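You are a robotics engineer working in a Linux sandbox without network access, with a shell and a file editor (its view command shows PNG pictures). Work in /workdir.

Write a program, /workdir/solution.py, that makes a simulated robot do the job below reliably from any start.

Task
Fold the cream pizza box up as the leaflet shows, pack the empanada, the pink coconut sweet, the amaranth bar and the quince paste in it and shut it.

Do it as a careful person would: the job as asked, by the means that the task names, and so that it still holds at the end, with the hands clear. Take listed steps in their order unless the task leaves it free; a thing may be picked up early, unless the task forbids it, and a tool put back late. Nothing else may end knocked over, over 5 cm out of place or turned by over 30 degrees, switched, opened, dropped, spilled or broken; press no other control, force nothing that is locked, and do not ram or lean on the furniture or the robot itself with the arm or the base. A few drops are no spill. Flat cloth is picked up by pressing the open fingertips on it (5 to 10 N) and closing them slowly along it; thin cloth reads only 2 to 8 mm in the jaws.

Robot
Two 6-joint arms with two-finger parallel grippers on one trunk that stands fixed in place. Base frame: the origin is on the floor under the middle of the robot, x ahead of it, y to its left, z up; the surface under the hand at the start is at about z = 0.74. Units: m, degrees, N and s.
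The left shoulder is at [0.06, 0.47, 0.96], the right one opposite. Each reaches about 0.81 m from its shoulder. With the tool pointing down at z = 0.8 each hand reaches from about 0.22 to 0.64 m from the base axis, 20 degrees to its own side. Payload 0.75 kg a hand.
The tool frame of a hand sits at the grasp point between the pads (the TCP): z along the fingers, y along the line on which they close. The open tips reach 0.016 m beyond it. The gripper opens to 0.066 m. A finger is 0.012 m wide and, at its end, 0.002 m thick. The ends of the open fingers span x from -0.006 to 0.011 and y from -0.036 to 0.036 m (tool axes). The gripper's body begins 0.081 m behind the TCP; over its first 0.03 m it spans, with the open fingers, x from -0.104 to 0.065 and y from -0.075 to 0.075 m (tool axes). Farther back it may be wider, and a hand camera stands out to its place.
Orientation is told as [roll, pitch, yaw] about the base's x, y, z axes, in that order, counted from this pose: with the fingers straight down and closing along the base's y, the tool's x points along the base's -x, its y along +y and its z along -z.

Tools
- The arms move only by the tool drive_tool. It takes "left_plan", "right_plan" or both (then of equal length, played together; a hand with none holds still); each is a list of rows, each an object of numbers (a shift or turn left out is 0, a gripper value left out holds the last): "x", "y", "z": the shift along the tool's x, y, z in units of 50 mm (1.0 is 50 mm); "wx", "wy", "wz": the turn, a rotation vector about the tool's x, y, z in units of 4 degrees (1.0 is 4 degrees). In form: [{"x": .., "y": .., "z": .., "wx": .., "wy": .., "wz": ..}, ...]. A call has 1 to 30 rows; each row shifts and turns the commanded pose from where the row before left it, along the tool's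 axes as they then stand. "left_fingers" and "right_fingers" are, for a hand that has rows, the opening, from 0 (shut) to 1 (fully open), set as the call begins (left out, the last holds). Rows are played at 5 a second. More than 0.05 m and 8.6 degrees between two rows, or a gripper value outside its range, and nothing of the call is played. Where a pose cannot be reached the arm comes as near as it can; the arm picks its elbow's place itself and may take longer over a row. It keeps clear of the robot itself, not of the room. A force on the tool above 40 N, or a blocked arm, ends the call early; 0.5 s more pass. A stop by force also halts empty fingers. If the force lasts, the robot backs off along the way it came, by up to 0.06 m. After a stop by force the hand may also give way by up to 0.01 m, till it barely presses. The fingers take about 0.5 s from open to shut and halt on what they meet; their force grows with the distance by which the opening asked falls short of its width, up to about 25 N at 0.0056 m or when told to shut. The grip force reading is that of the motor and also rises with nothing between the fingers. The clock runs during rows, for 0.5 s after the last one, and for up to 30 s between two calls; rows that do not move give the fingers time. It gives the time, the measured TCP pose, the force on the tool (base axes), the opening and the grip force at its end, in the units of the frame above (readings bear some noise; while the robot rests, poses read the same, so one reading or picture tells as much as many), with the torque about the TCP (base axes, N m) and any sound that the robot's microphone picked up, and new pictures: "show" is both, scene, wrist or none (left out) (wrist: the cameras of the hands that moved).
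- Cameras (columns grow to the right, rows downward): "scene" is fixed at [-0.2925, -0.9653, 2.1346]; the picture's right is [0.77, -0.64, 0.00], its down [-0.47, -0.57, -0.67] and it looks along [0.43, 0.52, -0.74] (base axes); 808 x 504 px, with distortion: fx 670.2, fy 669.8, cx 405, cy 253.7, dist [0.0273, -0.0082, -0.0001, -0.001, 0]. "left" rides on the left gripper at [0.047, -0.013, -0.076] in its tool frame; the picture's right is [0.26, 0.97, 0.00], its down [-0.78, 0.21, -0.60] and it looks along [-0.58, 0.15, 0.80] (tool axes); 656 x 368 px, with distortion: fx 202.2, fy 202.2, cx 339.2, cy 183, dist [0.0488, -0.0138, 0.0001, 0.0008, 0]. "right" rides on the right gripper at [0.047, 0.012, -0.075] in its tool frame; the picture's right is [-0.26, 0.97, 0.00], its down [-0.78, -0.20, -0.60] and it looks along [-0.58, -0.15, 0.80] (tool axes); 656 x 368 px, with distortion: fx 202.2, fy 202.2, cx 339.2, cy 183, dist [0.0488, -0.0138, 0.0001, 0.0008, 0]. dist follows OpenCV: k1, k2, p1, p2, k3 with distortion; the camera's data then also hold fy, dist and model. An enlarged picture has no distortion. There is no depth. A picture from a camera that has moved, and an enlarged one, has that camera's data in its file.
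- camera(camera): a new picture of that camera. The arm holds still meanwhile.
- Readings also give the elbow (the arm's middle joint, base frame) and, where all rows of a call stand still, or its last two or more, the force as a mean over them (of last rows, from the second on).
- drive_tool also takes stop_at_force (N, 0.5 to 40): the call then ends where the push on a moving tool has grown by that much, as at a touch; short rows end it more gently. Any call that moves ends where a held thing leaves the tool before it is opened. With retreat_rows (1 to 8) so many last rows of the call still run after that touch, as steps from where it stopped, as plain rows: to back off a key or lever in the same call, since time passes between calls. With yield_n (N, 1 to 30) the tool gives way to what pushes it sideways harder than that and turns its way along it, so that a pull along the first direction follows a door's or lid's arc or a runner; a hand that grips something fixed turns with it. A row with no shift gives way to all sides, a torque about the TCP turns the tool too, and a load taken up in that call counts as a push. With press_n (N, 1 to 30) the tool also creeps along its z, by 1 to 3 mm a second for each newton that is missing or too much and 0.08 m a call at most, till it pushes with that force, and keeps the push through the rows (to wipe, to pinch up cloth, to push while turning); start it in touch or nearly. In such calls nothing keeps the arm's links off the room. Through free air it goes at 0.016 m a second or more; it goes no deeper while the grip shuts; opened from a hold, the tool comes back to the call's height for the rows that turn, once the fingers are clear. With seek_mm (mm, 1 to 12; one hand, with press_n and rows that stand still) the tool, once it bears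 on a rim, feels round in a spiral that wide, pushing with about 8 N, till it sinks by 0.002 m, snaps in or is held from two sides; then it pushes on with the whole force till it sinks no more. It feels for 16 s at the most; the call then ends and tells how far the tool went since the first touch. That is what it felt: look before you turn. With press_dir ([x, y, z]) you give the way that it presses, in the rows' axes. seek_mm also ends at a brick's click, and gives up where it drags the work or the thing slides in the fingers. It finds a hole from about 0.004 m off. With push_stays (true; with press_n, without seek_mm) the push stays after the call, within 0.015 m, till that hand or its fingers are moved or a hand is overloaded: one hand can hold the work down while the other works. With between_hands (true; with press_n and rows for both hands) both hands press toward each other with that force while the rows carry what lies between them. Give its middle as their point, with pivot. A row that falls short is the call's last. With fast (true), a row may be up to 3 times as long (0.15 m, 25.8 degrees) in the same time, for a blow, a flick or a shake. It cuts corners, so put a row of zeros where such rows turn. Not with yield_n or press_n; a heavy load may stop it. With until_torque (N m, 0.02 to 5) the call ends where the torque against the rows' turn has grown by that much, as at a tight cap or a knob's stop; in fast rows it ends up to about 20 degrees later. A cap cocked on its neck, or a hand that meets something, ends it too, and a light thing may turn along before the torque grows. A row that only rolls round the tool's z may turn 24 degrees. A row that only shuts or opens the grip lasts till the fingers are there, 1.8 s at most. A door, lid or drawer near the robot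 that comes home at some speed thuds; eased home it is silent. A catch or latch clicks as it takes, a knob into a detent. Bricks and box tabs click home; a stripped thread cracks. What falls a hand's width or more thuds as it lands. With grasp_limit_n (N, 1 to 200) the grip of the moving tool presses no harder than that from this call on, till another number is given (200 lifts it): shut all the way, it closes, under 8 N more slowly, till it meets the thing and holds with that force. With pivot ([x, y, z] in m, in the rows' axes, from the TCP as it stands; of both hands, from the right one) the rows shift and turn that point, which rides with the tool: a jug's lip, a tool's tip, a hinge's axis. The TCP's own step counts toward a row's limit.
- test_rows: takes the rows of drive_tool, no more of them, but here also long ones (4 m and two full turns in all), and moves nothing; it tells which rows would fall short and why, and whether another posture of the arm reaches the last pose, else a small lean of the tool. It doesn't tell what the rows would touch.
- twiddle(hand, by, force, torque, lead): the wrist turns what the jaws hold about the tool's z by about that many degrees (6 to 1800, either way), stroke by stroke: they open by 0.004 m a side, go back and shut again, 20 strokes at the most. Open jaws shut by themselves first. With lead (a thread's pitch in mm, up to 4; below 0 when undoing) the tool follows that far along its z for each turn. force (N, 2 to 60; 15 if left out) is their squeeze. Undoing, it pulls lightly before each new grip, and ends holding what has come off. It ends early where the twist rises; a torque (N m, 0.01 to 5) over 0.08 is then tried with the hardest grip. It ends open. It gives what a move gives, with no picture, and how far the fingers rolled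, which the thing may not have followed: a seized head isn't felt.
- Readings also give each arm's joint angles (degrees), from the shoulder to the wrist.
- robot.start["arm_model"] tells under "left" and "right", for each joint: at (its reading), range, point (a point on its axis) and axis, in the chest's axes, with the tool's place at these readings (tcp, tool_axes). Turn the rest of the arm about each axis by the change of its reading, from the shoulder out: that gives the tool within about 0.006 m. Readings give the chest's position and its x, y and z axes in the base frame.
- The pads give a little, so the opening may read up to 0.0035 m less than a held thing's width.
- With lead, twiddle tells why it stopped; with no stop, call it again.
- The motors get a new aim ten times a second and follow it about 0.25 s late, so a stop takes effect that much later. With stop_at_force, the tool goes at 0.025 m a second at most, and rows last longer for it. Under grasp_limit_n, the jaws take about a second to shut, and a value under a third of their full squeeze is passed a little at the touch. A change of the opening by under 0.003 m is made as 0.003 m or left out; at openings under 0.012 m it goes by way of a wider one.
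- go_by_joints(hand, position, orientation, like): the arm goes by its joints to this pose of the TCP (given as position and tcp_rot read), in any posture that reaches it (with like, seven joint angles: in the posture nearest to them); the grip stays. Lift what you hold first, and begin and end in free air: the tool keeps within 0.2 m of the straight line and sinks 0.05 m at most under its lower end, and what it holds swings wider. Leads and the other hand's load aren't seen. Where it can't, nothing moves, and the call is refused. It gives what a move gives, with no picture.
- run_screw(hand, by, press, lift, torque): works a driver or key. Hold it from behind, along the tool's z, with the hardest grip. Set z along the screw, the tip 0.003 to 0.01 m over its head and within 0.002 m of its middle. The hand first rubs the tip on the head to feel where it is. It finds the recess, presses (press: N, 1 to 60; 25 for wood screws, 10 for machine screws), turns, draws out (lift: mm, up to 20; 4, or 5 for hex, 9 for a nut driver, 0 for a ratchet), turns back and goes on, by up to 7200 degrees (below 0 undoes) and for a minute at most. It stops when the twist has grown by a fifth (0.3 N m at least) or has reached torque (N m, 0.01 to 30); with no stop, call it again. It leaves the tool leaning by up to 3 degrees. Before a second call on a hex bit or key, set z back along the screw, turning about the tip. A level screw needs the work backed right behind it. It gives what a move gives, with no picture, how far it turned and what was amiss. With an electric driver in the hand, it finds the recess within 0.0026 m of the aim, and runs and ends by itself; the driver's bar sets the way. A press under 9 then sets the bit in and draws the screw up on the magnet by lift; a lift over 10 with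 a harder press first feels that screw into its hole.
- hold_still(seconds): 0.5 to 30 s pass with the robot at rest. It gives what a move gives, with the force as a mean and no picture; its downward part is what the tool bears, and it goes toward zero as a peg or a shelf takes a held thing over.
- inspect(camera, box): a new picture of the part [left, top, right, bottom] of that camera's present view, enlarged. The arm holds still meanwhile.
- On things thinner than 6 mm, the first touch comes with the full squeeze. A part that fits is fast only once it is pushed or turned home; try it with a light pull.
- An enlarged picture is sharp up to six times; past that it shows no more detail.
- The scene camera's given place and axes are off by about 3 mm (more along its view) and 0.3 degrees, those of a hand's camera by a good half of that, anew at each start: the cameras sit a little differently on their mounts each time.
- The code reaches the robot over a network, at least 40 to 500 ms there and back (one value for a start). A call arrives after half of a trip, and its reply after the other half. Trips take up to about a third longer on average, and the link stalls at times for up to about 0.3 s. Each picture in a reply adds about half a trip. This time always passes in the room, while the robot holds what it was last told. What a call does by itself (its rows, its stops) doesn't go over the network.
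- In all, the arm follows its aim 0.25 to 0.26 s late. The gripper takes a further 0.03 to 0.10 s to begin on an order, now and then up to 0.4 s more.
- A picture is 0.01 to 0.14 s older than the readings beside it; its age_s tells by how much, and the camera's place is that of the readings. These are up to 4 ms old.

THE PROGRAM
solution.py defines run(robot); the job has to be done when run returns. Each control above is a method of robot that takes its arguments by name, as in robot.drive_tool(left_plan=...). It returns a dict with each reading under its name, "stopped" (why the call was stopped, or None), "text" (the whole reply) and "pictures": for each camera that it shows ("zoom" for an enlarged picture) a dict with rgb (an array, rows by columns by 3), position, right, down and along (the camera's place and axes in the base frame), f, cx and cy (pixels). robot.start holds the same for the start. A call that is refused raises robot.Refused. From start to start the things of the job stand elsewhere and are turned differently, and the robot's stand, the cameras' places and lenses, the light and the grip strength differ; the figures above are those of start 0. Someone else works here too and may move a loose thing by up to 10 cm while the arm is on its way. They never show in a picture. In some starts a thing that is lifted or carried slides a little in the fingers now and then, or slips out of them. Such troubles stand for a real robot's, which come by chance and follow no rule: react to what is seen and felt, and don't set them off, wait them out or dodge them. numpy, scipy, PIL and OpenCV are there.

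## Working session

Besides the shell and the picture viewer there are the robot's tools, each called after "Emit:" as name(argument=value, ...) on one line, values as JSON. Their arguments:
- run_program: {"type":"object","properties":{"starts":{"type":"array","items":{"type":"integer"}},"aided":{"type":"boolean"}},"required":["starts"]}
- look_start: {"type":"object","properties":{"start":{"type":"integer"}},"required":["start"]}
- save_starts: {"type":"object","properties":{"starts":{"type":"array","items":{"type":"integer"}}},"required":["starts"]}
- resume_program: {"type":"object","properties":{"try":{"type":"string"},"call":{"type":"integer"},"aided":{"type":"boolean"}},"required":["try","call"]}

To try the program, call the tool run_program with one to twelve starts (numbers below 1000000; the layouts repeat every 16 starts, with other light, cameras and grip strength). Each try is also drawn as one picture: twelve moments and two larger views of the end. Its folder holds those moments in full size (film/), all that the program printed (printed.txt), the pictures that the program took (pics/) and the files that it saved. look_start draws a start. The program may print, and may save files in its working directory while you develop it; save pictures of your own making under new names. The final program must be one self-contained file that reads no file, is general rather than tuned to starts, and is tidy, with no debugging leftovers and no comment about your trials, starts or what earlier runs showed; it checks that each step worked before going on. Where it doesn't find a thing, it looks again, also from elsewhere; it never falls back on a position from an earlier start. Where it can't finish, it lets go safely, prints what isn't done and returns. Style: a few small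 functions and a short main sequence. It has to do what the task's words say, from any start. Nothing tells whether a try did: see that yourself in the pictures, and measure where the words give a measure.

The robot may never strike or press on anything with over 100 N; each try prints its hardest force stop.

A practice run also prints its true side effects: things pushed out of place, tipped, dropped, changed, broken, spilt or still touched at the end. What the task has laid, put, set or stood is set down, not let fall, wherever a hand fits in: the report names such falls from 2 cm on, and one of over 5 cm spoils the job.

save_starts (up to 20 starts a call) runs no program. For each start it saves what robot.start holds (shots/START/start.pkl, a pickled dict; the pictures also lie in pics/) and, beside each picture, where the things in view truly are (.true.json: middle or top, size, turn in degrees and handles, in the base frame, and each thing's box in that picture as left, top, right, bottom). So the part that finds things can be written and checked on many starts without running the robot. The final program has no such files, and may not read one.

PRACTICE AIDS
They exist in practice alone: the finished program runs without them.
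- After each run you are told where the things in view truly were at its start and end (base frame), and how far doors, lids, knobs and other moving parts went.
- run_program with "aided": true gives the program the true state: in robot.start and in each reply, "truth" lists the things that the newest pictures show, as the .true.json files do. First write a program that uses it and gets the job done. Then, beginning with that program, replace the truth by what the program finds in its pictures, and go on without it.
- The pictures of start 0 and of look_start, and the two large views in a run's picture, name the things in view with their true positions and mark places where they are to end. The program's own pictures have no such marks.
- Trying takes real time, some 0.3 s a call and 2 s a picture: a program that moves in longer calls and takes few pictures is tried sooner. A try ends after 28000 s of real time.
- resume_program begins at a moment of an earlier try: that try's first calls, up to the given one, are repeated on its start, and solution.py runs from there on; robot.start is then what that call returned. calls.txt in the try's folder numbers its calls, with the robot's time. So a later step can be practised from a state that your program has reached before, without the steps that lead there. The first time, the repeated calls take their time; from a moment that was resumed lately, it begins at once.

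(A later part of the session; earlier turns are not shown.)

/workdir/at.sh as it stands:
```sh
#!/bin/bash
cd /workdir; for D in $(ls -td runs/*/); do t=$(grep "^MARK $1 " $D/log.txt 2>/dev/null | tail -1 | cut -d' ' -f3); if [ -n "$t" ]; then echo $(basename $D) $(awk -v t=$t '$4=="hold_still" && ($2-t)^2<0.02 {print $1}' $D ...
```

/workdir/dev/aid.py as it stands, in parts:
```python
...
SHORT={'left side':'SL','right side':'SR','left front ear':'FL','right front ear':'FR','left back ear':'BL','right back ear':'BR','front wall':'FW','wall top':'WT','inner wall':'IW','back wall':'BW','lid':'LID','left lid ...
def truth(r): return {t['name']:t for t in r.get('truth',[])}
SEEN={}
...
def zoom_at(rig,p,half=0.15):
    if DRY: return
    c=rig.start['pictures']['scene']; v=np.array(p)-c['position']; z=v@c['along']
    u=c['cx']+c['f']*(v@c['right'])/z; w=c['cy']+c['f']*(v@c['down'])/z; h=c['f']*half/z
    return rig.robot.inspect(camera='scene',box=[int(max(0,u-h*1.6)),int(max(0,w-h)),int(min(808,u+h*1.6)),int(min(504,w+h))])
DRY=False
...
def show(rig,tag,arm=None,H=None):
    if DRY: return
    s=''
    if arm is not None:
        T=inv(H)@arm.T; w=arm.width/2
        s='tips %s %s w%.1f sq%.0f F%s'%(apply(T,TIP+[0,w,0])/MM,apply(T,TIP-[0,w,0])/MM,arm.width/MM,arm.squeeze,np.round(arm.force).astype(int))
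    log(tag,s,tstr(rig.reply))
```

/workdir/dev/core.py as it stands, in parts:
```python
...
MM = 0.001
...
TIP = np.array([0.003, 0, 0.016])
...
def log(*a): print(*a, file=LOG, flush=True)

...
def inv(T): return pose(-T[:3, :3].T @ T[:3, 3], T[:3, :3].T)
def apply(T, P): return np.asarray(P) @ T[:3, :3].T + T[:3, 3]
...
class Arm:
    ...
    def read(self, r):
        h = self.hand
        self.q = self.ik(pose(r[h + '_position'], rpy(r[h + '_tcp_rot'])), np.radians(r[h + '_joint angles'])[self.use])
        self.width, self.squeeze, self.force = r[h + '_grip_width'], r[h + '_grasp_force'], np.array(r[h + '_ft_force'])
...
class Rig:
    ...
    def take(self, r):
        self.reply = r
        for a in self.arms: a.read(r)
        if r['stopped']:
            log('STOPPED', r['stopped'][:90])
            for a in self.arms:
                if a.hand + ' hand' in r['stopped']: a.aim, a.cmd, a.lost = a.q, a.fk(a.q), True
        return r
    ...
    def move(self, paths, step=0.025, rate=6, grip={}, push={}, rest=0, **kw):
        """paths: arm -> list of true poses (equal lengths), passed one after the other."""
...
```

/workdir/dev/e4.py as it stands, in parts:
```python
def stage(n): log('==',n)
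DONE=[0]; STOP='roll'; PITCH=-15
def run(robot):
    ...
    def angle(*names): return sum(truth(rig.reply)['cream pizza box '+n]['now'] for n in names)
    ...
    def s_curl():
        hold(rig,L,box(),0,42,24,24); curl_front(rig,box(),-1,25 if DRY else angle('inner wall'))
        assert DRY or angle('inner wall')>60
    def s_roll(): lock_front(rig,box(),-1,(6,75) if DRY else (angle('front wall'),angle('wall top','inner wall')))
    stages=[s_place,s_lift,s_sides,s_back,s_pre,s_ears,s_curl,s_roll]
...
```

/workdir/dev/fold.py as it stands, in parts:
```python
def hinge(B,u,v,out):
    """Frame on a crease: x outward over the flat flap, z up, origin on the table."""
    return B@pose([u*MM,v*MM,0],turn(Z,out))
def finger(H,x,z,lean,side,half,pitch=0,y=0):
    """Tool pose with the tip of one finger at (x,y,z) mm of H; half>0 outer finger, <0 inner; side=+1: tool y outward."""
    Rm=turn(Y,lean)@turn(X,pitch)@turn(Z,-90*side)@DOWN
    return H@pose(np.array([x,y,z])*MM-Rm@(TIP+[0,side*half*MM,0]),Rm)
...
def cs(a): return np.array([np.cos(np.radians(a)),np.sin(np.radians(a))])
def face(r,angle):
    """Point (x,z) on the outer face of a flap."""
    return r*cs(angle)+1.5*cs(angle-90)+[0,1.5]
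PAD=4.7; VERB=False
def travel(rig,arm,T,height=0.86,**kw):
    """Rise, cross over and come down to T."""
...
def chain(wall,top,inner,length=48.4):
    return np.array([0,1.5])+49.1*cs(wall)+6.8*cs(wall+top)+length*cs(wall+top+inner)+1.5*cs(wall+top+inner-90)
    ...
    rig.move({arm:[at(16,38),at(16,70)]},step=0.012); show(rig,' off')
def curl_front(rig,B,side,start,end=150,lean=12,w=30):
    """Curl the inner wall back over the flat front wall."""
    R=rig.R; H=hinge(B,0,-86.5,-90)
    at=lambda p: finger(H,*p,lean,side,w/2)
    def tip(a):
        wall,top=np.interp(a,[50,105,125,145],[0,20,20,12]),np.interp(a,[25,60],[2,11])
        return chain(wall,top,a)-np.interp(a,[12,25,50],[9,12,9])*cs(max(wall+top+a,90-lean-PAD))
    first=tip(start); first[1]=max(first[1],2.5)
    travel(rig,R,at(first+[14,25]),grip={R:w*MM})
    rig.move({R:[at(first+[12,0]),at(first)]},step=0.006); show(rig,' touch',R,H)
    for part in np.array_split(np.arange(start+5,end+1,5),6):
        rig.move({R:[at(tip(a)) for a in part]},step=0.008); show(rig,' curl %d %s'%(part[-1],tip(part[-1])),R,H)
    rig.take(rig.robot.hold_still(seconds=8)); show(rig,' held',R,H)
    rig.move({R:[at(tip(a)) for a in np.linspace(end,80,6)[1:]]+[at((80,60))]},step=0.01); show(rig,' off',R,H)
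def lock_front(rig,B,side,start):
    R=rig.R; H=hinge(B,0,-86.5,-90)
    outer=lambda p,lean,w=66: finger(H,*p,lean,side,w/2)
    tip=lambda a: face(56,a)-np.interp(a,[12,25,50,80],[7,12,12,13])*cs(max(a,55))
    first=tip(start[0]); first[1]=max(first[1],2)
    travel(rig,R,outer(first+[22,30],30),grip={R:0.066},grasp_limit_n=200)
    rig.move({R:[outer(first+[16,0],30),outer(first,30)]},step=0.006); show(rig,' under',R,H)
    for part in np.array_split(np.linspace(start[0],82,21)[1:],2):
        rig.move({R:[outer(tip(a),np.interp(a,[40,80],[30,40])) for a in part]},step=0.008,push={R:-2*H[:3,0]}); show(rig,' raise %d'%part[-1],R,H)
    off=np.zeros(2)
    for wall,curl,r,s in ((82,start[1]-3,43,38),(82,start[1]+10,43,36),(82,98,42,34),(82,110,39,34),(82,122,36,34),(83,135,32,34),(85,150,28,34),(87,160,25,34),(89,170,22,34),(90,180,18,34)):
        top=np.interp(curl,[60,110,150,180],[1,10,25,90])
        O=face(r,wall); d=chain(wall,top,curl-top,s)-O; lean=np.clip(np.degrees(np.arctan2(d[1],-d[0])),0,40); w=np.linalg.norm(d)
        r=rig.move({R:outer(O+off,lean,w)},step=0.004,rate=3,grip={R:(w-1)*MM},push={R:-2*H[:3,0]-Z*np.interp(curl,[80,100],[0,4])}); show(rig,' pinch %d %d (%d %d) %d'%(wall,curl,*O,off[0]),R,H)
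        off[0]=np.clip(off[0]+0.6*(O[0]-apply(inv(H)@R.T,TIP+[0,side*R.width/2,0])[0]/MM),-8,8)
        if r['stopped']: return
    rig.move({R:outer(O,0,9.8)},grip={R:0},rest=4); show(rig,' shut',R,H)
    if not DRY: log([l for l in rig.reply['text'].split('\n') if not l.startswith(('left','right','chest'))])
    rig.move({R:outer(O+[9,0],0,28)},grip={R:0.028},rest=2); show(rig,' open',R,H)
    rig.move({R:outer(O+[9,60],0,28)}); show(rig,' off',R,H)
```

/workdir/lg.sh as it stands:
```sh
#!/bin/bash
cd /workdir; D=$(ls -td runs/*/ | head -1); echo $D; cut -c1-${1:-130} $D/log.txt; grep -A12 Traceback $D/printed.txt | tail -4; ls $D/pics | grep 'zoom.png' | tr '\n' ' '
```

```bash
cd /workdir && sed -i 's/PITCH=-15/PITCH=12/' dev/e4.py;  ./mk.sh core.py aid.py cal.py fold.py e4.py && python3 dry.py 2>&1| tail -4|cut -c1-200; ./at.sh sides
```

```text
13:57:37
pre        r low=40 crimp:249<raise_flap:356<s_pre:362
ears       
curl       
roll       apart=26 lock_front:330<s_roll:380
035_start1 63
```

Emit:
resume_program(try="035_start1", call=63, aided=true)

```text
start 1: the program crashed; ended at 154 s after 0 calls; force stops 0; side effects: sweet box is still touched; picture: runs/038_start1/film.png
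truly, at the start (base frame, m): cream pizza box middle [0.428, 0.063, 0.741], turned 1.0 degrees; empanada middle [0.444, -0.359, 0.759], turned -163.0 degrees; cream pizza box inside top [0.428, 0.065, 0.743], turned 1.0 degrees; pink coconut sweet middle [0.413, -0.279, 0.759], turned 107.0 degrees; amaranth bar middle [0.512, -0.249, 0.758], turned -167.0 degrees; quince paste middle [0.542, -0.328, 0.758], turned -159.0 degrees; cream pizza box left side middle [0.322, 0.062, 0.741], turned to 0.0 degrees (shut 90.0, open 0.0); sweets board middle [0.478, -0.303, 0.744], turned 107.0 degrees; cream pizza box left front ear middle [0.323, -0.05, 0.741], turned to -0.0 degrees (shut 90.0, open 0.0); cream pizza box front wall middle [0.429, -0.048, 0.741], turned to -0.0 degrees (shut 90.0, open 0.0); cream pizza box wall top middle [0.429, -0.076, 0.741], turned to -0.0 degrees (shut 90.0, open 0.0); cream pizza box left back ear middle [0.321, 0.173, 0.741], turned to 0.0 degrees (shut 90.0, open 0.0); cream pizza box back wall middle [0.427, 0.175, 0.741], turned to -0.0 degrees (shut 90.0, open 0.0); cream pizza box inner wall middle [0.43, -0.103, 0.741], turned to 0.0 degrees (shut 90.0, open 0.0); cream pizza box right side middle [0.534, 0.065, 0.741], turned to 0.0 degrees (shut 90.0, open 0.0); cream pizza box right front ear middle [0.535, -0.048, 0.741], turned to -0.0 degrees (shut 90.0, open 0.0)
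truly, at the end (base frame, m): cream pizza box middle [0.403, 0.111, 0.741], turned 2.0 degrees; empanada middle [0.444, -0.359, 0.759], turned -163.0 degrees; cream pizza box inside top [0.403, 0.113, 0.743], turned 2.0 degrees; pink coconut sweet middle [0.413, -0.279, 0.759], turned 107.0 degrees; amaranth bar middle [0.512, -0.249, 0.758], turned -167.0 degrees; cream pizza box front wall middle [0.407, 0.0, 0.742], turned to 0.6 degrees (shut 90.0, open 0.0); cream pizza box wall top middle [0.408, -0.028, 0.742], turned to -0.0 degrees (shut 90.0, open 0.0); cream pizza box right back ear middle [0.484, 0.225, 0.766], turned to -0.9 degrees (shut 90.0, open 0.0); cream pizza box right side middle [0.488, 0.114, 0.766], turned to 82.6 degrees (shut 90.0, open 0.0); cream pizza box inner wall middle [0.409, -0.055, 0.742], turned to -0.0 degrees (shut 90.0, open 0.0); cream pizza box left front ear middle [0.32, -0.004, 0.766], turned to -6.7 degrees (shut 90.0, open 0.0); cream pizza box right front ear middle [0.498, 0.003, 0.765], turned to -13.6 degrees (shut 90.0, open 0.0); cream pizza box left side middle [0.319, 0.108, 0.766], turned to 84.3 degrees (shut 90.0, open 0.0); cream pizza box back wall middle [0.399, 0.223, 0.741], turned to 0.0 degrees (shut 90.0, open 0.0); cream pizza box right lid wing middle [0.491, 0.335, 0.742], turned to 0.0 degrees (shut 90.0, open 0.0); cream pizza box left back ear middle [0.315, 0.219, 0.766], turned to -0.3 degrees (shut 90.0, open 0.0)
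truly, parts that move: cream pizza box left side turns from 90 (shut) to 0 (open) degrees: 0 at the start, 0 to 141.4 on the way, 84.3 at the end; cream pizza box left front ear turns from 90 (shut) to 0 (open) degrees: -0 at the start, -18.3 to -0 on the way, -6.7 at the end; cream pizza box front wall turns from 90 (shut) to 0 (open) degrees: -0 at the start, -0 to 0.6 on the way, 0.6 at the end; cream pizza box wall top turns from 90 (shut) to 0 (open) degrees: -0 at the start, -0 to -0 on the way, -0 at the end; cream pizza box left back ear turns from 90 (shut) to 0 (open) degrees: 0 at the start, -14.3 to 0 on the way, -0.3 at the end; cream pizza box back wall turns from 90 (shut) to 0 (open) degrees: -0 at the start, -0.8 to -0 on the way, 0 at the end; cream pizza box inner wall turns from 90 (shut) to 0 (open) degrees: 0 at the start, 0 to 0 on the way, -0 at the end; cream pizza box right side turns from 90 (shut) to 0 (open) degrees: 0 at the start, 0 to 138.8 on the way, 82.6 at the end
Traceback (most recent call last):
  File "solution.py", line 384, in run
    DONE[0]=names.index(n); stage(n); s()
                                      ~^^
  File "solution.py", line 371, in s_back
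    for su in (-1,1): turn_ear(rig,L,box(),su,1,*ear(su,'back'),135)
                                                 ~~~^^^^^^^^^^^
  File "solution.py", line 369, in ear
    return (78,-10) if DRY else (angle(lr+' side'),angle(lr+' '+n+' ear'))
                                                   ~~~~~^^^^^^^^^^^^^^^^^
  File "solution.py", line 352, in angle
    def angle(*names): return sum(truth(rig.reply)['cream pizza box '+n]['now'] for n in names)
                              ~~~^^^^^^^^^^^^^^^^^^^^^^^^^^^^^^^^^^^^^^^^^^^^^^^^^^^^^^^^^^^^^^
  File "solution.py", line 352, in <genexpr>
    def angle(*names): return sum(truth(rig.reply)['cream pizza box '+n]['now'] for n in names)
                                  ~~~~~~~~~~~~~~~~^^^^^^^^^^^^^^^^^^^^^^
KeyError: 'cream pizza box left back ear'
```

```bash
cd /workdir && ./lg.sh 160 | grep -v "^ off tips\|^ held tips"
```

```text
runs/038_start1/
== back
    for su in (-1,1): turn_ear(rig,L,box(),su,1,*ear(su,'back'),135)
                                                 ~~~^^^^^^^^^^^
  File "solution.py", line 369, in ear
    return (78,-10) if DRY else (angle(lr+' side'),angle(lr+' '+n+' ear'))ls: cannot access 'runs/038_start1//pics': No such file or directory
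```

```bash
cd /workdir && python3 - <<'E'
s=open('/workdir/dev/e4.py').read()
s=s.replace("return sum(truth(rig.reply)['cream pizza box '+n]['now'] for n in names)","return sum(truth(rig.reply).get('cream pizza box '+n,{'now':SEEN.get(SHORT[n],0)})['now'] for n in names)")
open('/workdir/dev/e4.py','w').write(s)
E
./mk.sh core.py aid.py cal.py fold.py e4.py
```

```text
14:00:40
```

Emit:
resume_program(try="035_start1", call=63, aided=true)

```text
start 1: the program ran to its end; ended at 403 s after 131 calls; force stops 0; side effects: sweet box is still touched; picture: runs/039_start1/film.png
truly, at the start (base frame, m): cream pizza box middle [0.428, 0.063, 0.741], turned 1.0 degrees; empanada middle [0.444, -0.359, 0.759], turned -163.0 degrees; cream pizza box inside top [0.428, 0.065, 0.743], turned 1.0 degrees; pink coconut sweet middle [0.413, -0.279, 0.759], turned 107.0 degrees; amaranth bar middle [0.512, -0.249, 0.758], turned -167.0 degrees; quince paste middle [0.542, -0.328, 0.758], turned -159.0 degrees; cream pizza box left side middle [0.322, 0.062, 0.741], turned to 0.0 degrees (shut 90.0, open 0.0); sweets board middle [0.478, -0.303, 0.744], turned 107.0 degrees; cream pizza box left front ear middle [0.323, -0.05, 0.741], turned to -0.0 degrees (shut 90.0, open 0.0); cream pizza box front wall middle [0.429, -0.048, 0.741], turned to -0.0 degrees (shut 90.0, open 0.0); cream pizza box wall top middle [0.429, -0.076, 0.741], turned to -0.0 degrees (shut 90.0, open 0.0); cream pizza box left back ear middle [0.321, 0.173, 0.741], turned to 0.0 degrees (shut 90.0, open 0.0); cream pizza box back wall middle [0.427, 0.175, 0.741], turned to -0.0 degrees (shut 90.0, open 0.0); cream pizza box inner wall middle [0.43, -0.103, 0.741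], turned to 0.0 degrees (shut 90.0, open 0.0); cream pizza box right side middle [0.534, 0.065, 0.741], turned to 0.0 degrees (shut 90.0, open 0.0); cream pizza box right front ear middle [0.535, -0.048, 0.741], turned to -0.0 degrees (shut 90.0, open 0.0)
truly, at the end (base frame, m): cream pizza box middle [0.391, 0.048, 0.741], turned 1.0 degrees; empanada middle [0.444, -0.359, 0.759], turned -163.0 degrees; cream pizza box inside top [0.391, 0.05, 0.743], turned 1.0 degrees; pink coconut sweet middle [0.413, -0.279, 0.759], turned 107.0 degrees; amaranth bar middle [0.512, -0.249, 0.758], turned -167.0 degrees; quince paste middle [0.542, -0.328, 0.758], turned -159.0 degrees; cream pizza box back wall middle [0.389, 0.159, 0.741], turned to 0.0 degrees (shut 90.0, open 0.0); cream pizza box right back ear middle [0.448, 0.143, 0.769], turned to 66.7 degrees (shut 90.0, open 0.0); cream pizza box left back ear middle [0.33, 0.142, 0.768], turned to 63.4 degrees (shut 90.0, open 0.0); cream pizza box right front ear middle [0.449, -0.039, 0.769], turned to 79.5 degrees (shut 90.0, open 0.0); cream pizza box left front ear middle [0.338, -0.042, 0.769], turned to 78.8 degrees (shut 90.0, open 0.0); cream pizza box left side middle [0.307, 0.046, 0.766], turned to 84.6 degrees (shut 90.0, open 0.0); cream pizza box front wall middle [0.393, -0.063, 0.742], turned to 0.0 degrees (shut 90.0, open 0.0); cream pizza box inner wall middle [0.394, -0.102, 0.765], turned to 70.9 degrees (shut 90.0, open 0.0); cream pizza box right side middle [0.475, 0.05, 0.766], turned to 83.0 degrees (shut 90.0, open 0.0); cream pizza box wall top middle [0.394, -0.091, 0.742], turned to 0.4 degrees (shut 90.0, open 0.0)
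truly, parts that move: cream pizza box left side turns from 90 (shut) to 0 (open) degrees: 0 at the start, 0 to 92 on the way, 84.6 at the end; cream pizza box left front ear turns from 90 (shut) to 0 (open) degrees: -0 at the start, -6.7 to 137.2 on the way, 78.8 at the end; cream pizza box front wall turns from 90 (shut) to 0 (open) degrees: -0 at the start, -0.1 to 13.6 on the way, 0 at the end; cream pizza box wall top turns from 90 (shut) to 0 (open) degrees: -0 at the start, -0.6 to 15 on the way, 0.4 at the end; cream pizza box left back ear turns from 90 (shut) to 0 (open) degrees: 0 at the start, -0.3 to 132.9 on the way, 63.4 at the end; cream pizza box back wall turns from 90 (shut) to 0 (open) degrees: -0 at the start, -0 to -0 on the way, 0 at the end; cream pizza box inner wall turns from 90 (shut) to 0 (open) degrees: 0 at the start, 0 to 130.6 on the way, 70.9 at the end; cream pizza box right side turns from 90 (shut) to 0 (open) degrees: 0 at the start, 0 to 92 on the way, 83 at the end
```

```bash
cd /workdir && ./lg.sh 160 | grep -v "^ off tips\|^ held tips"
```

```text
runs/039_start1/
== back
MARK back 221.1 box(394,54,741|2 t0) SL79 SR76 FL-7 FR-14 BL63 BR67 FW0 WT0 IW0 BW0 
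== pre
 crimp from 0 to 36 anchor 12 h 0
  to 36 roll 26 w 58.5 tips [-11.5   0.4   4.9] [42.2  0.  30.4] w59.4 sq9 F[ -7 -17  22] box(393,51,741|2 t0) WT15 IW20 
  off  box(393,51,741|2 t0) WT0 IW4 
 crimp from 4 to 52 anchor 12 h 2
  to 52 roll 36 w 56.0 tips [-9.6 -2.   5.1] [33.2 -2.9 36.7] w53.2 sq10 F[-14 -25  25] box(393,51,741|2 t0) WT8 IW44 
  off  box(393,51,741|2 t0) WT1 IW17 
 crimp from 18 to 68 anchor 14 h 13
  to 68 roll 37 w 52.0 tips [-11.6  -0.5   5.4] [27.6 -1.5 34.8] w49.0 sq7 F[-13 -23  21] box(393,50,741|2 t0) WT6 IW61 
  off  box(393,50,741|2 t0) WT0 IW29 
MARK pre 280.9 box(393,50,741|2 t0) SL79 SR76 FL-7 FR-14 BL63 BR67 FW0 WT0 IW29 BW0 
== ears
 nudged tips [-41.3 -49.7  41. ] [-81.1 -50.2  41.4] w39.8 sq2 F[-12 -14   5] box(393,50,741|2 t0) SL92 
 off  box(393,49,741|2 t0) SL85 
 nudged tips [ 79.5 -55.5  39.4] [ 39.9 -55.1  39.1] w39.6 sq2 F[16 14 -6] box(391,48,741|1 t0) SR92 
 off  box(391,48,741|1 t0) SR83 
MARK ears 337.5 box(391,48,741|1 t0) SL85 SR83 FL79 FR80 BL63 BR67 FW0 WT0 IW29 BW0 
== curl
 touch tips [68.5  0.6 22. ] [98.3  0.6 15.9] w30.4 sq0 F[ -6 -10   3] box(391,48,741|1 t0) 
 curl 48 [81.  33.3] tips [55.2  0.6 39.9] [85.2  0.6 33.9] w30.6 sq1 F[-1 -5 -6] box(391,48,741|1 t0) FW2 WT6 IW46 
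 curl 68 [59.2 48.6] tips [33.   0.9 54.3] [63.2  0.9 48.3] w30.8 sq1 F[ -9 -14   3] box(391,48,741|1 t0) FW7 WT12 IW64 
 curl 88 [39.4 53. ] tips [14.3  0.9 58.9] [44.5  0.9 52.9] w30.8 sq1 F[ -9 -15   3] box(391,48,741|1 t0) FW13 IW84 
 curl 108 [22.9 48.5] tips [-2.6  1.5 54. ] [27.6  1.5 47.9] w30.8 sq2 F[ -8 -15   2] box(391,48,741|1 t0) IW108 
 curl 128 [16.4 36.5] tips [-10.5   2.1  43.3] [19.3  2.  37.3] w30.4 sq1 F[ -8 -12   5] box(391,48,741|1 t0) FW8 IW128 
 curl 148 [15.5 21.6] tips [-13.7  -0.2  29.7] [15.6 -0.1 23.5] w30.0 sq0 F[ -9 -11   4] box(391,48,741|1 t0) FW1 WT0 IW65 
MARK curl 374.4 box(391,48,741|1 t0) SL85 SR83 FL79 FR80 BL63 BR67 FW1 WT0 IW65 BW0 
== roll
 under tips [-25.    1.2  71.9] [26.   0.7 37.8] w61.4 sq0 F[-12  -2  30] box(391,48,742|1 t0) IW131 
 raise 41 tips [-25.6   1.3  76.6] [30.7  1.  42.2] w66.0 sq0 F[-6 -6  4] box(391,48,741|1 t0) WT4 IW120 
 raise 82 tips [-50.9   1.4 100.8] [-1.3  1.9 57.2] w66.0 sq0 F[-8 -9  4] box(391,48,741|1 t0) WT0 IW71 
 pinch 82 61 (7 43) 0 tips [-35.5   1.2  87.5] [-1.   1.7 57.2] w46.0 sq0 F[3 3 4] box(391,48,741|1 t0) 
 pinch 82 74 (7 43) 5 tips [-20.8  -4.4  72.5] [11.5 -4.  45.7] w42.0 sq0 F[ 4  6 -3] box(391,48,741|1 t0) 
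 pinch 82 98 (7 42) 2 tips [-28.9  -0.2  64.1] [ 4.6 -0.1 48.4] w37.0 sq0 F[ -9 -10   2] box(391,48,741|1 t0) 
 pinch 82 110 (6 39) 4 tips [-26.5  -0.9  55.6] [ 5.6 -0.9 44.4] w34.0 sq0 F[-10 -12   2] box(391,48,741|1 t0) 
 pinch 82 122 (6 36) 5 tips [-24.2  -1.8  49. ] [ 5.9 -1.7 41.5] w31.0 sq0 F[ -9 -13   2] box(391,48,741|1 t0) 
 pinch 83 135 (5 33) 5 tips [-22.4  -2.   41.4] [ 5.2 -1.8 37. ] w28.0 sq0 F[ -9 -14   2] box(391,48,741|1 t0) 
 pinch 85 150 (3 29) 5 tips [-17.7  -2.8  33.9] [ 4.3 -2.7 33.1] w22.0 sq0 F[-10 -15   2] box(391,48,741|1 t0) 
 pinch 87 160 (2 26) 5 tips [-16.8  -2.4  31.5] [ 2.2 -2.3 31.2] w19.0 sq0 F[ -6 -10   2] box(391,48,741|1 t0) 
 pinch 89 170 (1 23) 5 tips [-13.7  -1.6  29.2] [ 1.3 -1.5 29. ] w15.0 sq0 F[3 3 4] box(391,48,741|1 t0) 
 pinch 90 180 (1 19) 6 tips [-4.9 -4.3 20.1] [ 5.1 -4.3 20.1] w10.0 sq0 F[6 8 1] box(391,48,741|1 t0) 
 shut tips [-2.9 -0.7 20.7] [-2.9 -0.7 20.7] w0.0 sq17 F[-10 -15   2] box(391,48,741|1 t0) 
['time: 399.1']
 open tips [-17.   -0.4  20.6] [11.  -0.5 20.7] w28.0 sq0 F[ -9 -13   3] box(391,48,741|1 t0) 
MARK roll 403.3 box(391,48,741|1 t0) SL85 SR83 FL79 FR80 BL63 BR67 FW0 WT0 IW71 BW0 
120_zoom.png 161_zoom.png 193_zoom.png 211_zoom.png 233_zoom.png 
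```

```bash
cd /workdir && grep -B1 -A1 "BL\|BR" runs/039_start1/log.txt | head -6 | cut -c1-150; python3 - <<'E'
s=open('/workdir/dev/fold.py').read()
i=s.index('def curl_front'); j=s.index('def lock_front')
s=s[:i]+'''def curl_front(rig,B,side,start,end=150,lean=12,w=40):
    """Give the front wall a first bend, then curl the inner wall back over it."""
    R=rig.R; H=hinge(B,0,-86.5,-90)
    at=lambda p,lean=lean: finger(H,*p,lean,side,w/2)
    travel(rig,R,at((114,30),33),grip={R:w*MM})
    rig.move({R:[at((110,2.5),33),at((66,2.5),33)]},step=0.008); show(rig,' under',R,H)
    rig.move({R:[at(face(66,a),33) for a in range(8,41,8)]},step=0.008,rest=5); show(rig,' bent',R,H)
    def tip(a):
        wall,top=np.interp(a,[30,70,105,130],[16,26,26,14]),np.interp(a,[25,60],[2,11])
        return chain(wall,top,a)-15*cs(max(wall+top+a,90-lean-PAD))
    rig.move({R:[at(face(68,14),33),at(tip(start)+[4,-3])]},step=0.008); show(rig,' touch',R,H)
    for part in np.array_split(np.arange(start+5,end+1,5),6):
        rig.move({R:[at(tip(a)) for a in part]},step=0.008); show(rig,' curl %d %s'%(part[-1],tip(part[-1])),R,H)
    rig.take(rig.robot.hold_still(seconds=15)); show(rig,' held',R,H)
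    rig.move({R:[at(tip(a)) for a in np.linspace(end,90,6)[1:]]+[at((75,55)),at((85,75))]},step=0.01); show(rig,' off',R,H)
'''+s[j:]
s=s.replace("outer(first+[22,30],30),grip","outer(first+[36,40],30),grip")
open('/workdir/dev/fold.py','w').write(s)
s=open('/workdir/dev/e4.py').read()
s=s.replace("assert DRY or angle('inner wall')>60","assert DRY or angle('inner wall')>66 and angle('front wall')>5").replace("(6,75) if DRY","(12,75) if DRY")
open('/workdir/dev/e4.py','w').write(s)
E
./mk.sh core.py aid.py cal.py fold.py e4.py && python3 dry.py 2>&1| tail -2|cut -c1-200; ./at.sh ears
```

```text
== back
 held tips [-53.1  65.1   8.9] [-13.3  65.    9. ] w39.8 sq0 F[-2  4  2] box(403,111,741|2 t0) SL79 BL133 
 off tips [-53.1 113.7  65.8] [-13.3 113.4  65.7] w39.8 sq0 F[-2  1 -8] box(403,111,741|2 t0) BL76 
 held tips [14.5 64.6  8.9] [54.3 64.5  9. ] w39.8 sq0 F[-7  7  3] box(403,111,741|2 t0) SR76 BR135 
 off tips [ 12.  113.3  65.9] [ 51.8 113.1  65.9] w39.8 sq0 F[-3  0 -8] box(403,111,741|2 t0) BR77 
MARK back 221.1 box(394,54,741|2 t0) SL79 SR76 FL-7 FR-14 BL63 BR67 FW0 WT0 IW0 BW0 
14:08:51
curl       
roll       apart=26 lock_front:331<s_roll:381
039_start1 157
```

Emit:
resume_program(try="039_start1", call=157, aided=true)

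```text
start 1: the program ran to its end; ended at 418 s after 39 calls; force stops 0; side effects: sweet box is still touched; picture: runs/040_start1/film.png
truly, at the start (base frame, m): cream pizza box middle [0.428, 0.063, 0.741], turned 1.0 degrees; empanada middle [0.444, -0.359, 0.759], turned -163.0 degrees; cream pizza box inside top [0.428, 0.065, 0.743], turned 1.0 degrees; pink coconut sweet middle [0.413, -0.279, 0.759], turned 107.0 degrees; amaranth bar middle [0.512, -0.249, 0.758], turned -167.0 degrees; quince paste middle [0.542, -0.328, 0.758], turned -159.0 degrees; cream pizza box left side middle [0.322, 0.062, 0.741], turned to 0.0 degrees (shut 90.0, open 0.0); sweets board middle [0.478, -0.303, 0.744], turned 107.0 degrees; cream pizza box left front ear middle [0.323, -0.05, 0.741], turned to -0.0 degrees (shut 90.0, open 0.0); cream pizza box front wall middle [0.429, -0.048, 0.741], turned to -0.0 degrees (shut 90.0, open 0.0); cream pizza box wall top middle [0.429, -0.076, 0.741], turned to -0.0 degrees (shut 90.0, open 0.0); cream pizza box left back ear middle [0.321, 0.173, 0.741], turned to 0.0 degrees (shut 90.0, open 0.0); cream pizza box back wall middle [0.427, 0.175, 0.741], turned to -0.0 degrees (shut 90.0, open 0.0); cream pizza box inner wall middle [0.43, -0.103, 0.741], turned to 0.0 degrees (shut 90.0, open 0.0); cream pizza box right side middle [0.534, 0.065, 0.741], turned to 0.0 degrees (shut 90.0, open 0.0); cream pizza box right front ear middle [0.535, -0.048, 0.741], turned to -0.0 degrees (shut 90.0, open 0.0)
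truly, at the end (base frame, m): cream pizza box middle [0.392, 0.049, 0.741], turned 1.0 degrees; empanada middle [0.444, -0.359, 0.759], turned -163.0 degrees; cream pizza box inside top [0.392, 0.051, 0.743], turned 1.0 degrees; pink coconut sweet middle [0.413, -0.279, 0.759], turned 107.0 degrees; amaranth bar middle [0.512, -0.249, 0.758], turned -167.0 degrees; quince paste middle [0.542, -0.328, 0.758], turned -159.0 degrees; cream pizza box inner wall middle [0.394, -0.054, 0.8], turned to 89.4 degrees (shut 90.0, open 0.0); cream pizza box back wall middle [0.389, 0.16, 0.742], turned to 0.0 degrees (shut 90.0, open 0.0); cream pizza box wall top middle [0.394, -0.071, 0.782], turned to 1.5 degrees (shut 90.0, open 0.0); cream pizza box right back ear middle [0.449, 0.144, 0.769], turned to 66.7 degrees (shut 90.0, open 0.0); cream pizza box left back ear middle [0.33, 0.143, 0.768], turned to 63.4 degrees (shut 90.0, open 0.0); cream pizza box front wall middle [0.394, -0.053, 0.761], turned to 50.6 degrees (shut 90.0, open 0.0); cream pizza box left front ear middle [0.338, -0.039, 0.769], turned to 82.7 degrees (shut 90.0, open 0.0); cream pizza box right front ear middle [0.449, -0.037, 0.769], turned to 81.6 degrees (shut 90.0, open 0.0); cream pizza box left side middle [0.308, 0.047, 0.766], turned to 84.4 degrees (shut 90.0, open 0.0); cream pizza box right side middle [0.476, 0.051, 0.766], turned to 83.0 degrees (shut 90.0, open 0.0)
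truly, parts that move: cream pizza box left side turns from 90 (shut) to 0 (open) degrees: 0 at the start, 0 to 92 on the way, 84.4 at the end; cream pizza box left front ear turns from 90 (shut) to 0 (open) degrees: -0 at the start, -6.7 to 137.2 on the way, 82.7 at the end; cream pizza box front wall turns from 90 (shut) to 0 (open) degrees: -0 at the start, -0.1 to 90.5 on the way, 50.6 at the end; cream pizza box wall top turns from 90 (shut) to 0 (open) degrees: -0 at the start, -0 to 15 on the way, 1.5 at the end; cream pizza box left back ear turns from 90 (shut) to 0 (open) degrees: 0 at the start, -0.3 to 132.9 on the way, 63.4 at the end; cream pizza box back wall turns from 90 (shut) to 0 (open) degrees: -0 at the start, -0 to 0.1 on the way, 0 at the end; cream pizza box inner wall turns from 90 (shut) to 0 (open) degrees: 0 at the start, 0 to 148.8 on the way, 89.4 at the end; cream pizza box right side turns from 90 (shut) to 0 (open) degrees: 0 at the start, 0 to 92 on the way, 83 at the end
```

```bash
cd /workdir && ./lg.sh 160
```

```text
runs/040_start1/
== curl
 under tips [35.5  1.1 24.2] [68.4  1.1  2.8] w39.2 sq0 F[-7 -8  6] box(391,48,741|1 t0) FW3 WT3 IW34 
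 bent tips [22.3 -0.6 59.7] [56.  -0.6 38.5] w39.8 sq2 F[-2 -4 -8] box(391,48,741|1 t0) FW28 WT5 IW36 
 touch tips [49.4 -0.5 42.9] [87.5 -0.5 34.8] w39.0 sq0 F[-8 -9  2] box(391,48,741|1 t0) FW13 WT2 IW30 
 curl 48 [60.7 54.3] tips [25.9  0.1 63.1] [64.5  0.3 55.2] w39.4 sq1 F[-10 -13   1] box(391,48,741|1 t0) FW21 WT7 IW47 
 curl 68 [42.4 59.4] tips [ 6.9  0.4 67.4] [45.6  0.3 59.4] w39.6 sq2 F[-10 -14   2] box(391,48,741|1 t0) FW24 WT12 IW66 
 curl 88 [31.3 55.1] tips [-4.6  0.2 63.2] [34.2  0.1 55.4] w39.6 sq1 F[-11 -16   2] box(391,48,741|1 t0) IW87 
 curl 108 [24.2 46.5] tips [-13.    0.7  56. ] [25.8  0.6 48.1] w39.6 sq1 F[ -8 -12   4] box(391,48,741|1 t0) IW106 
 curl 128 [24.2 32.7] tips [-11.9   1.1  42.2] [26.4  1.3 34.1] w39.2 sq0 F[-1 -4  6] box(391,48,741|1 t0) FW12 IW126 
 curl 148 [20.8 21.5] tips [-16.4   1.4  32. ] [22.3  1.5 23.9] w39.6 sq1 F[ -6 -10   7] box(391,48,741|1 t0) FL82 FR82 WT11 IW144 
 held tips [-17.5   1.8  30.9] [21.2  1.9 22.7] w39.6 sq1 F[-2 -5  4] box(391,48,741|1 t0) WT9 IW149 
 off tips [48.  -1.  83.8] [86.2 -0.9 75.9] w39.0 sq0 F[ 9  9 -5] box(391,48,741|1 t0) FL79 FR80 WT2 IW89 
MARK curl 387.7 box(391,48,741|1 t0) SL85 SR83 FL79 FR80 BL63 BR67 FW11 WT2 IW89 BW0 
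== roll
 under tips [-4.  -0.7 37.5] [53.3 -0.5  4.7] w66.0 sq0 F[ -9 -10   4] box(391,48,741|1 t0) 
 raise 46 tips [-14.5  -4.2  50.4] [42.9 -4.5 17.8] w66.0 sq0 F[12  6 -6] box(391,48,741|1 t0) FW30 
 raise 82 tips [-44.4  -1.3  83.5] [ 6.1 -1.6 41.1] w66.0 sq0 F[-6 -8 -3] box(391,48,741|1 t0) SL80 SR80 FL89 FR89 FW86 
 pinch 82 87 (7 43) 0 tips [-32.9   1.6  73.1] [ 3.4  1.8 51.7] w42.2 sq0 F[ -6 -10   2] box(391,49,741|1 t0) FW88 
 pinch 82 100 (7 43) 2 tips [-29.5   2.   64.1] [ 6.5  1.9 50.7] w38.4 sq0 F[ -8 -12   4] box(391,49,741|1 t0) FW85 
 pinch 82 98 (7 42) 3 tips [-21.    1.7  64.2] [13.7  1.9 48.8] w38.0 sq0 F[10  6  6] box(391,49,741|1 t0) FL86 FR86 FW76 IW92 
 pinch 82 110 (6 39) 0 tips [-30.4   0.3  57.3] [ 3.2  0.4 45.5] w35.6 sq1 F[ -9 -13   4] box(391,49,741|1 t0) FL90 FR90 FW90 
 pinch 82 122 (6 36) 1 tips [-28.2   0.6  53.4] [ 2.5  0.6 45.6] w31.6 sq0 F[ -9 -14   6] box(391,49,741|1 t0) IW98 
 pinch 83 135 (5 33) 3 tips [-26.9   0.6  51.3] [ 2.5  0.8 46.2] w29.8 sq5 F[ -8 -12   8] box(391,49,741|1 t0) WT3 IW102 
 pinch 85 150 (3 29) 5 tips [-24.8   0.6  48.3] [ 2.1  0.6 46.8] w27.0 sq11 F[ -9 -14  12] box(391,49,741|1 t0) SR81 WT5 IW108 
 pinch 87 160 (2 26) 6 tips [-23.5   0.7  47.8] [ 2.1  0.7 46.8] w25.6 sq19 F[-10 -16  15] box(391,49,741|1 t0) IW110 
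 pinch 89 170 (1 23) 7 tips [-21.4   0.6  47.2] [ 2.1  0.7 46.3] w23.6 sq19 F[-10 -12  18] box(391,49,741|1 t0) SL82 IW114 
 pinch 90 180 (1 19) 6 tips [-20.    0.9  46.7] [ 1.6  0.9 45.9] w21.6 sq22 F[-2  1 25] box(392,49,741|1 t0) IW116 
 shut tips [-19.    1.1  46.1] [ 1.6  1.1 45.6] w20.6 sq22 F[-18 -23  24] box(392,49,741|1 t0) SR83 IW118 
['time: 413.9']
 open tips [-25.5   1.3  36. ] [ 3.3  1.4 35.3] w28.8 sq1 F[-6 -9 12] box(392,49,741|1 t0) SL84 WT14 
 off tips [-18.9  -2.3  79.8] [ 9.5 -2.3 79.9] w28.4 sq0 F[-1  1 -7] box(392,49,741|1 t0) FL83 FR82 FW51 WT2 IW90 
MARK roll 417.9 box(392,49,741|1 t0) SL84 SR83 FL83 FR82 BL63 BR67 FW51 WT2 IW89 BW0 
215_zoom.png 236_zoom.png 
```

```bash
cd /workdir
python3 - <<'E'
s=open('/workdir/dev/fold.py').read()
i=s.index('def lock_front')
s=s[:i]+'''def lock_front(rig,B,side,start,r0=31):
    R=rig.R; H=hinge(B,0,-86.5,-90)
    outer=lambda p,lean,w=66: finger(H,*p,lean,side,w/2)
    tip=lambda a: face(56,a)-np.interp(a,[12,25,50,80],[7,12,12,13])*cs(max(a,55))
    first=tip(start[0]); first[1]=max(first[1],2)
    travel(rig,R,outer(first+[36,40],30),grip={R:0.066},grasp_limit_n=12)
    rig.move({R:[outer(first+[16,0],30),outer(first,30)]},step=0.006); show(rig,' under',R,H)
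    rig.move({R:[outer(tip(a),30) for a in np.linspace(start[0],84,18)[1:]]},step=0.008,push={R:-2*H[:3,0]}); show(rig,' raise',R,H)
    rig.take(rig.robot.hold_still(seconds=10)); show(rig,' held',R,H)
    rig.move({R:[outer(tip(65),30),outer(face(44,45),38),outer(face(r0,42),40)]},step=0.008); show(rig,' lower',R,H)
    rig.move({R:[outer(face(r0,a),40) for a in (55,68,80)]},step=0.006,push={R:-4*H[:3,0]}); show(rig,' raise',R,H)
    off=np.zeros(2)
    for wall,curl in ((82,start[1]-2),(82,100),(83,112),(84,124),(85,136),(86,146),(87,156)):
        top=np.interp(curl,[60,110,145,180],[1,8,15,90])
        O=face(r0,wall); d=chain(wall,top,curl-top,35)-O; lean=np.clip(np.degrees(np.arctan2(d[1],-d[0])),0,40); w=np.linalg.norm(d)
        off=np.clip(off+0.6*(O-apply(inv(H)@R.T,TIP+[0,side*R.width/2,0])[::2]/MM),-6,6)
        r=rig.move({R:outer(O+off,lean,w)},step=0.004,rate=3,grip={R:(w-2)*MM},push={R:-3*H[:3,0]-Z*np.interp(curl,[80,100],[0,4])}); show(rig,' pinch %d %d w%d %s'%(wall,curl,w,off),R,H)
        if r['stopped']: return
    for lean,z,S in ((0,28,12),(0,22,12),(0,16,12),(0,16,200),(-5,14,200)):
        O=np.array([1.5+off[0]/2,z])
        rig.move({R:outer(O,lean,R.width/MM)},grip={R:0},rest=3,push={R:-Z*12},grasp_limit_n=S); show(rig,' shut',R,H)
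    if not DRY: log([l for l in rig.reply['text'].split('\\n') if not l.startswith(('left','right','chest'))]); zoom_at(rig,apply(B,[0,-0.08,0.03]),0.08)
    rig.move({R:outer(O+[9,6],0,28)},grip={R:0.028},rest=2); show(rig,' open',R,H)
    rig.move({R:outer(O+[9,60],0,28)}); show(rig,' off',R,H)
'''
open('/workdir/dev/fold.py','w').write(s)
E
./mk.sh core.py aid.py cal.py fold.py e4.py && python3 dry.py 2>&1| tail -1|cut -c1-200; ./at.sh curl
```

```text
14:27:36
roll       apart=24 lock_front:338<s_roll:385
040_start1 176
```

Emit:
resume_program(try="040_start1", call=176, aided=true)

```text
start 1: the program ran to its end; ended at 419 s after 12 calls; force stops 0; side effects: sweet box inner is still touched; picture: runs/041_start1/film.png
truly, at the start (base frame, m): cream pizza box middle [0.428, 0.063, 0.741], turned 1.0 degrees; empanada middle [0.444, -0.359, 0.759], turned -163.0 degrees; cream pizza box inside top [0.428, 0.065, 0.743], turned 1.0 degrees; pink coconut sweet middle [0.413, -0.279, 0.759], turned 107.0 degrees; amaranth bar middle [0.512, -0.249, 0.758], turned -167.0 degrees; quince paste middle [0.542, -0.328, 0.758], turned -159.0 degrees; cream pizza box left side middle [0.322, 0.062, 0.741], turned to 0.0 degrees (shut 90.0, open 0.0); sweets board middle [0.478, -0.303, 0.744], turned 107.0 degrees; cream pizza box left front ear middle [0.323, -0.05, 0.741], turned to -0.0 degrees (shut 90.0, open 0.0); cream pizza box front wall middle [0.429, -0.048, 0.741], turned to -0.0 degrees (shut 90.0, open 0.0); cream pizza box wall top middle [0.429, -0.076, 0.741], turned to -0.0 degrees (shut 90.0, open 0.0); cream pizza box left back ear middle [0.321, 0.173, 0.741], turned to 0.0 degrees (shut 90.0, open 0.0); cream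 pizza box back wall middle [0.427, 0.175, 0.741], turned to -0.0 degrees (shut 90.0, open 0.0); cream pizza box inner wall middle [0.43, -0.103, 0.741], turned to 0.0 degrees (shut 90.0, open 0.0); cream pizza box right side middle [0.534, 0.065, 0.741], turned to 0.0 degrees (shut 90.0, open 0.0); cream pizza box right front ear middle [0.535, -0.048, 0.741], turned to -0.0 degrees (shut 90.0, open 0.0)
truly, at the end (base frame, m): cream pizza box middle [0.391, 0.049, 0.741], turned 1.0 degrees; empanada middle [0.444, -0.359, 0.759], turned -163.0 degrees; cream pizza box inside top [0.391, 0.05, 0.743], turned 1.0 degrees; pink coconut sweet middle [0.413, -0.279, 0.759], turned 107.0 degrees; amaranth bar middle [0.512, -0.249, 0.758], turned -167.0 degrees; quince paste middle [0.542, -0.328, 0.758], turned -159.0 degrees; cream pizza box wall top middle [0.393, -0.037, 0.794], turned to 2.3 degrees (shut 90.0, open 0.0); cream pizza box inner wall middle [0.393, -0.013, 0.793], turned to 96.2 degrees (shut 90.0, open 0.0); cream pizza box front wall middle [0.393, -0.037, 0.766], turned to 90.9 degrees (shut 90.0, open 0.0); cream pizza box back wall middle [0.389, 0.16, 0.742], turned to 0.0 degrees (shut 90.0, open 0.0); cream pizza box right front ear middle [0.45, -0.032, 0.771], turned to 92.8 degrees (shut 90.0, open 0.0); cream pizza box left front ear middle [0.336, -0.034, 0.771], turned to 92.8 degrees (shut 90.0, open 0.0); cream pizza box right back ear middle [0.451, 0.144, 0.77], turned to 66.7 degrees (shut 90.0, open 0.0); cream pizza box left back ear middle [0.328, 0.143, 0.77], turned to 63.4 degrees (shut 90.0, open 0.0); cream pizza box left side middle [0.306, 0.047, 0.766], turned to 79.7 degrees (shut 90.0, open 0.0); cream pizza box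 right side middle [0.477, 0.05, 0.766], turned to 79.7 degrees (shut 90.0, open 0.0)
truly, parts that move: cream pizza box left side turns from 90 (shut) to 0 (open) degrees: 0 at the start, 0 to 84.7 on the way, 79.7 at the end; cream pizza box left front ear turns from 90 (shut) to 0 (open) degrees: -0 at the start, -0 to 95.2 on the way, 92.8 at the end; cream pizza box front wall turns from 90 (shut) to 0 (open) degrees: -0 at the start, -0 to 91.3 on the way, 90.9 at the end; cream pizza box wall top turns from 90 (shut) to 0 (open) degrees: -0 at the start, -0 to 12.5 on the way, 2.3 at the end; cream pizza box left back ear turns from 90 (shut) to 0 (open) degrees: 0 at the start, 0 to 63.4 on the way, 63.4 at the end; cream pizza box back wall turns from 90 (shut) to 0 (open) degrees: -0 at the start, -0 to -0 on the way, 0 at the end; cream pizza box inner wall turns from 90 (shut) to 0 (open) degrees: 0 at the start, 0 to 148.8 on the way, 96.2 at the end; cream pizza box right side turns from 90 (shut) to 0 (open) degrees: 0 at the start, 0 to 83.1 on the way, 79.7 at the end
```

```bash
cd /workdir && ./lg.sh 160
```

```text
runs/041_start1/
== roll
 under tips [-4.  -0.7 37.3] [53.3 -0.5  4.5] w66.0 sq0 F[-9 -9  4] box(391,48,741|1 t0) 
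 raise tips [-53.5   0.5  83.6] [ 3.3  0.8 50. ] w66.0 sq0 F[ -8 -12   1] box(391,48,741|1 t0) SL80 SR80 FL90 FR90 FW90 
 held tips [-54.2   1.9  84.2] [ 2.6  2.3 50.6] w66.0 sq0 F[-3 -7  2] box(391,48,741|1 t0) 
 lower tips [-25.9  -0.7  65.2] [24.9 -0.5 23.1] w66.0 sq0 F[-6 -6  5] box(391,48,741|1 t0) FL80 FR80 FW52 
 raise tips [-47.9  -1.   82.1] [ 2.  -0.8 38.9] w66.0 sq0 F[-11 -16   2] box(391,49,741|1 t0) SR78 FL95 FR95 FW91 
 pinch 82 88 w46 [ 2.3 -4.2] tips [-32.3   1.2  66.9] [ 2.1  1.2 37.1] w45.6 sq1 F[2 1 5] box(391,49,741|1 t0) SL79 FL92 FR92 IW87 
 pinch 82 100 w42 [ 4.5 -6. ] tips [-28.2   0.4  60.1] [ 4.   0.5 35.1] w40.8 sq0 F[ -6 -10   4] box(391,49,741|1 t0) FL89 FR89 FW88 IW90 
STOPPED stopped in row 4 (right hand): the held thing left the tool; the commanded pose is now the
 pinch 83 112 w37 [ 5.2 -6. ] tips [-28.7   0.2  54.9] [ 2.2  0.5 38.1] w35.2 sq1 F[-2 -3  3] box(391,49,741|1 t0) FL93 FR93 FW91 IW96 
MARK roll 418.6 box(391,49,741|1 t0) SL80 SR80 FL93 FR93 BL63 BR67 FW91 WT2 IW96 BW0 
230_zoom.png 
```

```bash
cd /workdir && tail -2 runs/041_start1/calls.txt | cut -c1-400; grep -rh "commanded pose is now" runs/*/ --include=*.txt | cut -c1-330 | sort | uniq -c | sort -rn | head -5; ls runs/041_start1
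```

```text
187 417.4 s inspect
188 418.6 s hold_still
      2 STOPPED stopped in row 1 (left hand): the force on the tool passed its limit at 40 N (the readings are from after the stop); the commanded pose is now the measured one
      1 STOPPED stopped in row 5 (left hand): the held thing left the tool; the commanded pose is now the measured one
      1 STOPPED stopped in row 4 (right hand): the held thing left the tool; the commanded pose is now the
      1 STOPPED stopped in row 3 (left hand): the held thing left the tool; the commanded pose is now the measured one
      1 STOPPED stopped in row 20 (right hand): the force on the tool passed its limit at 40 N (the readings are from after the stop); the commanded pose is now the measured one
calls.txt
film
film.png
log.txt
pics
printed.txt
solution.py
```

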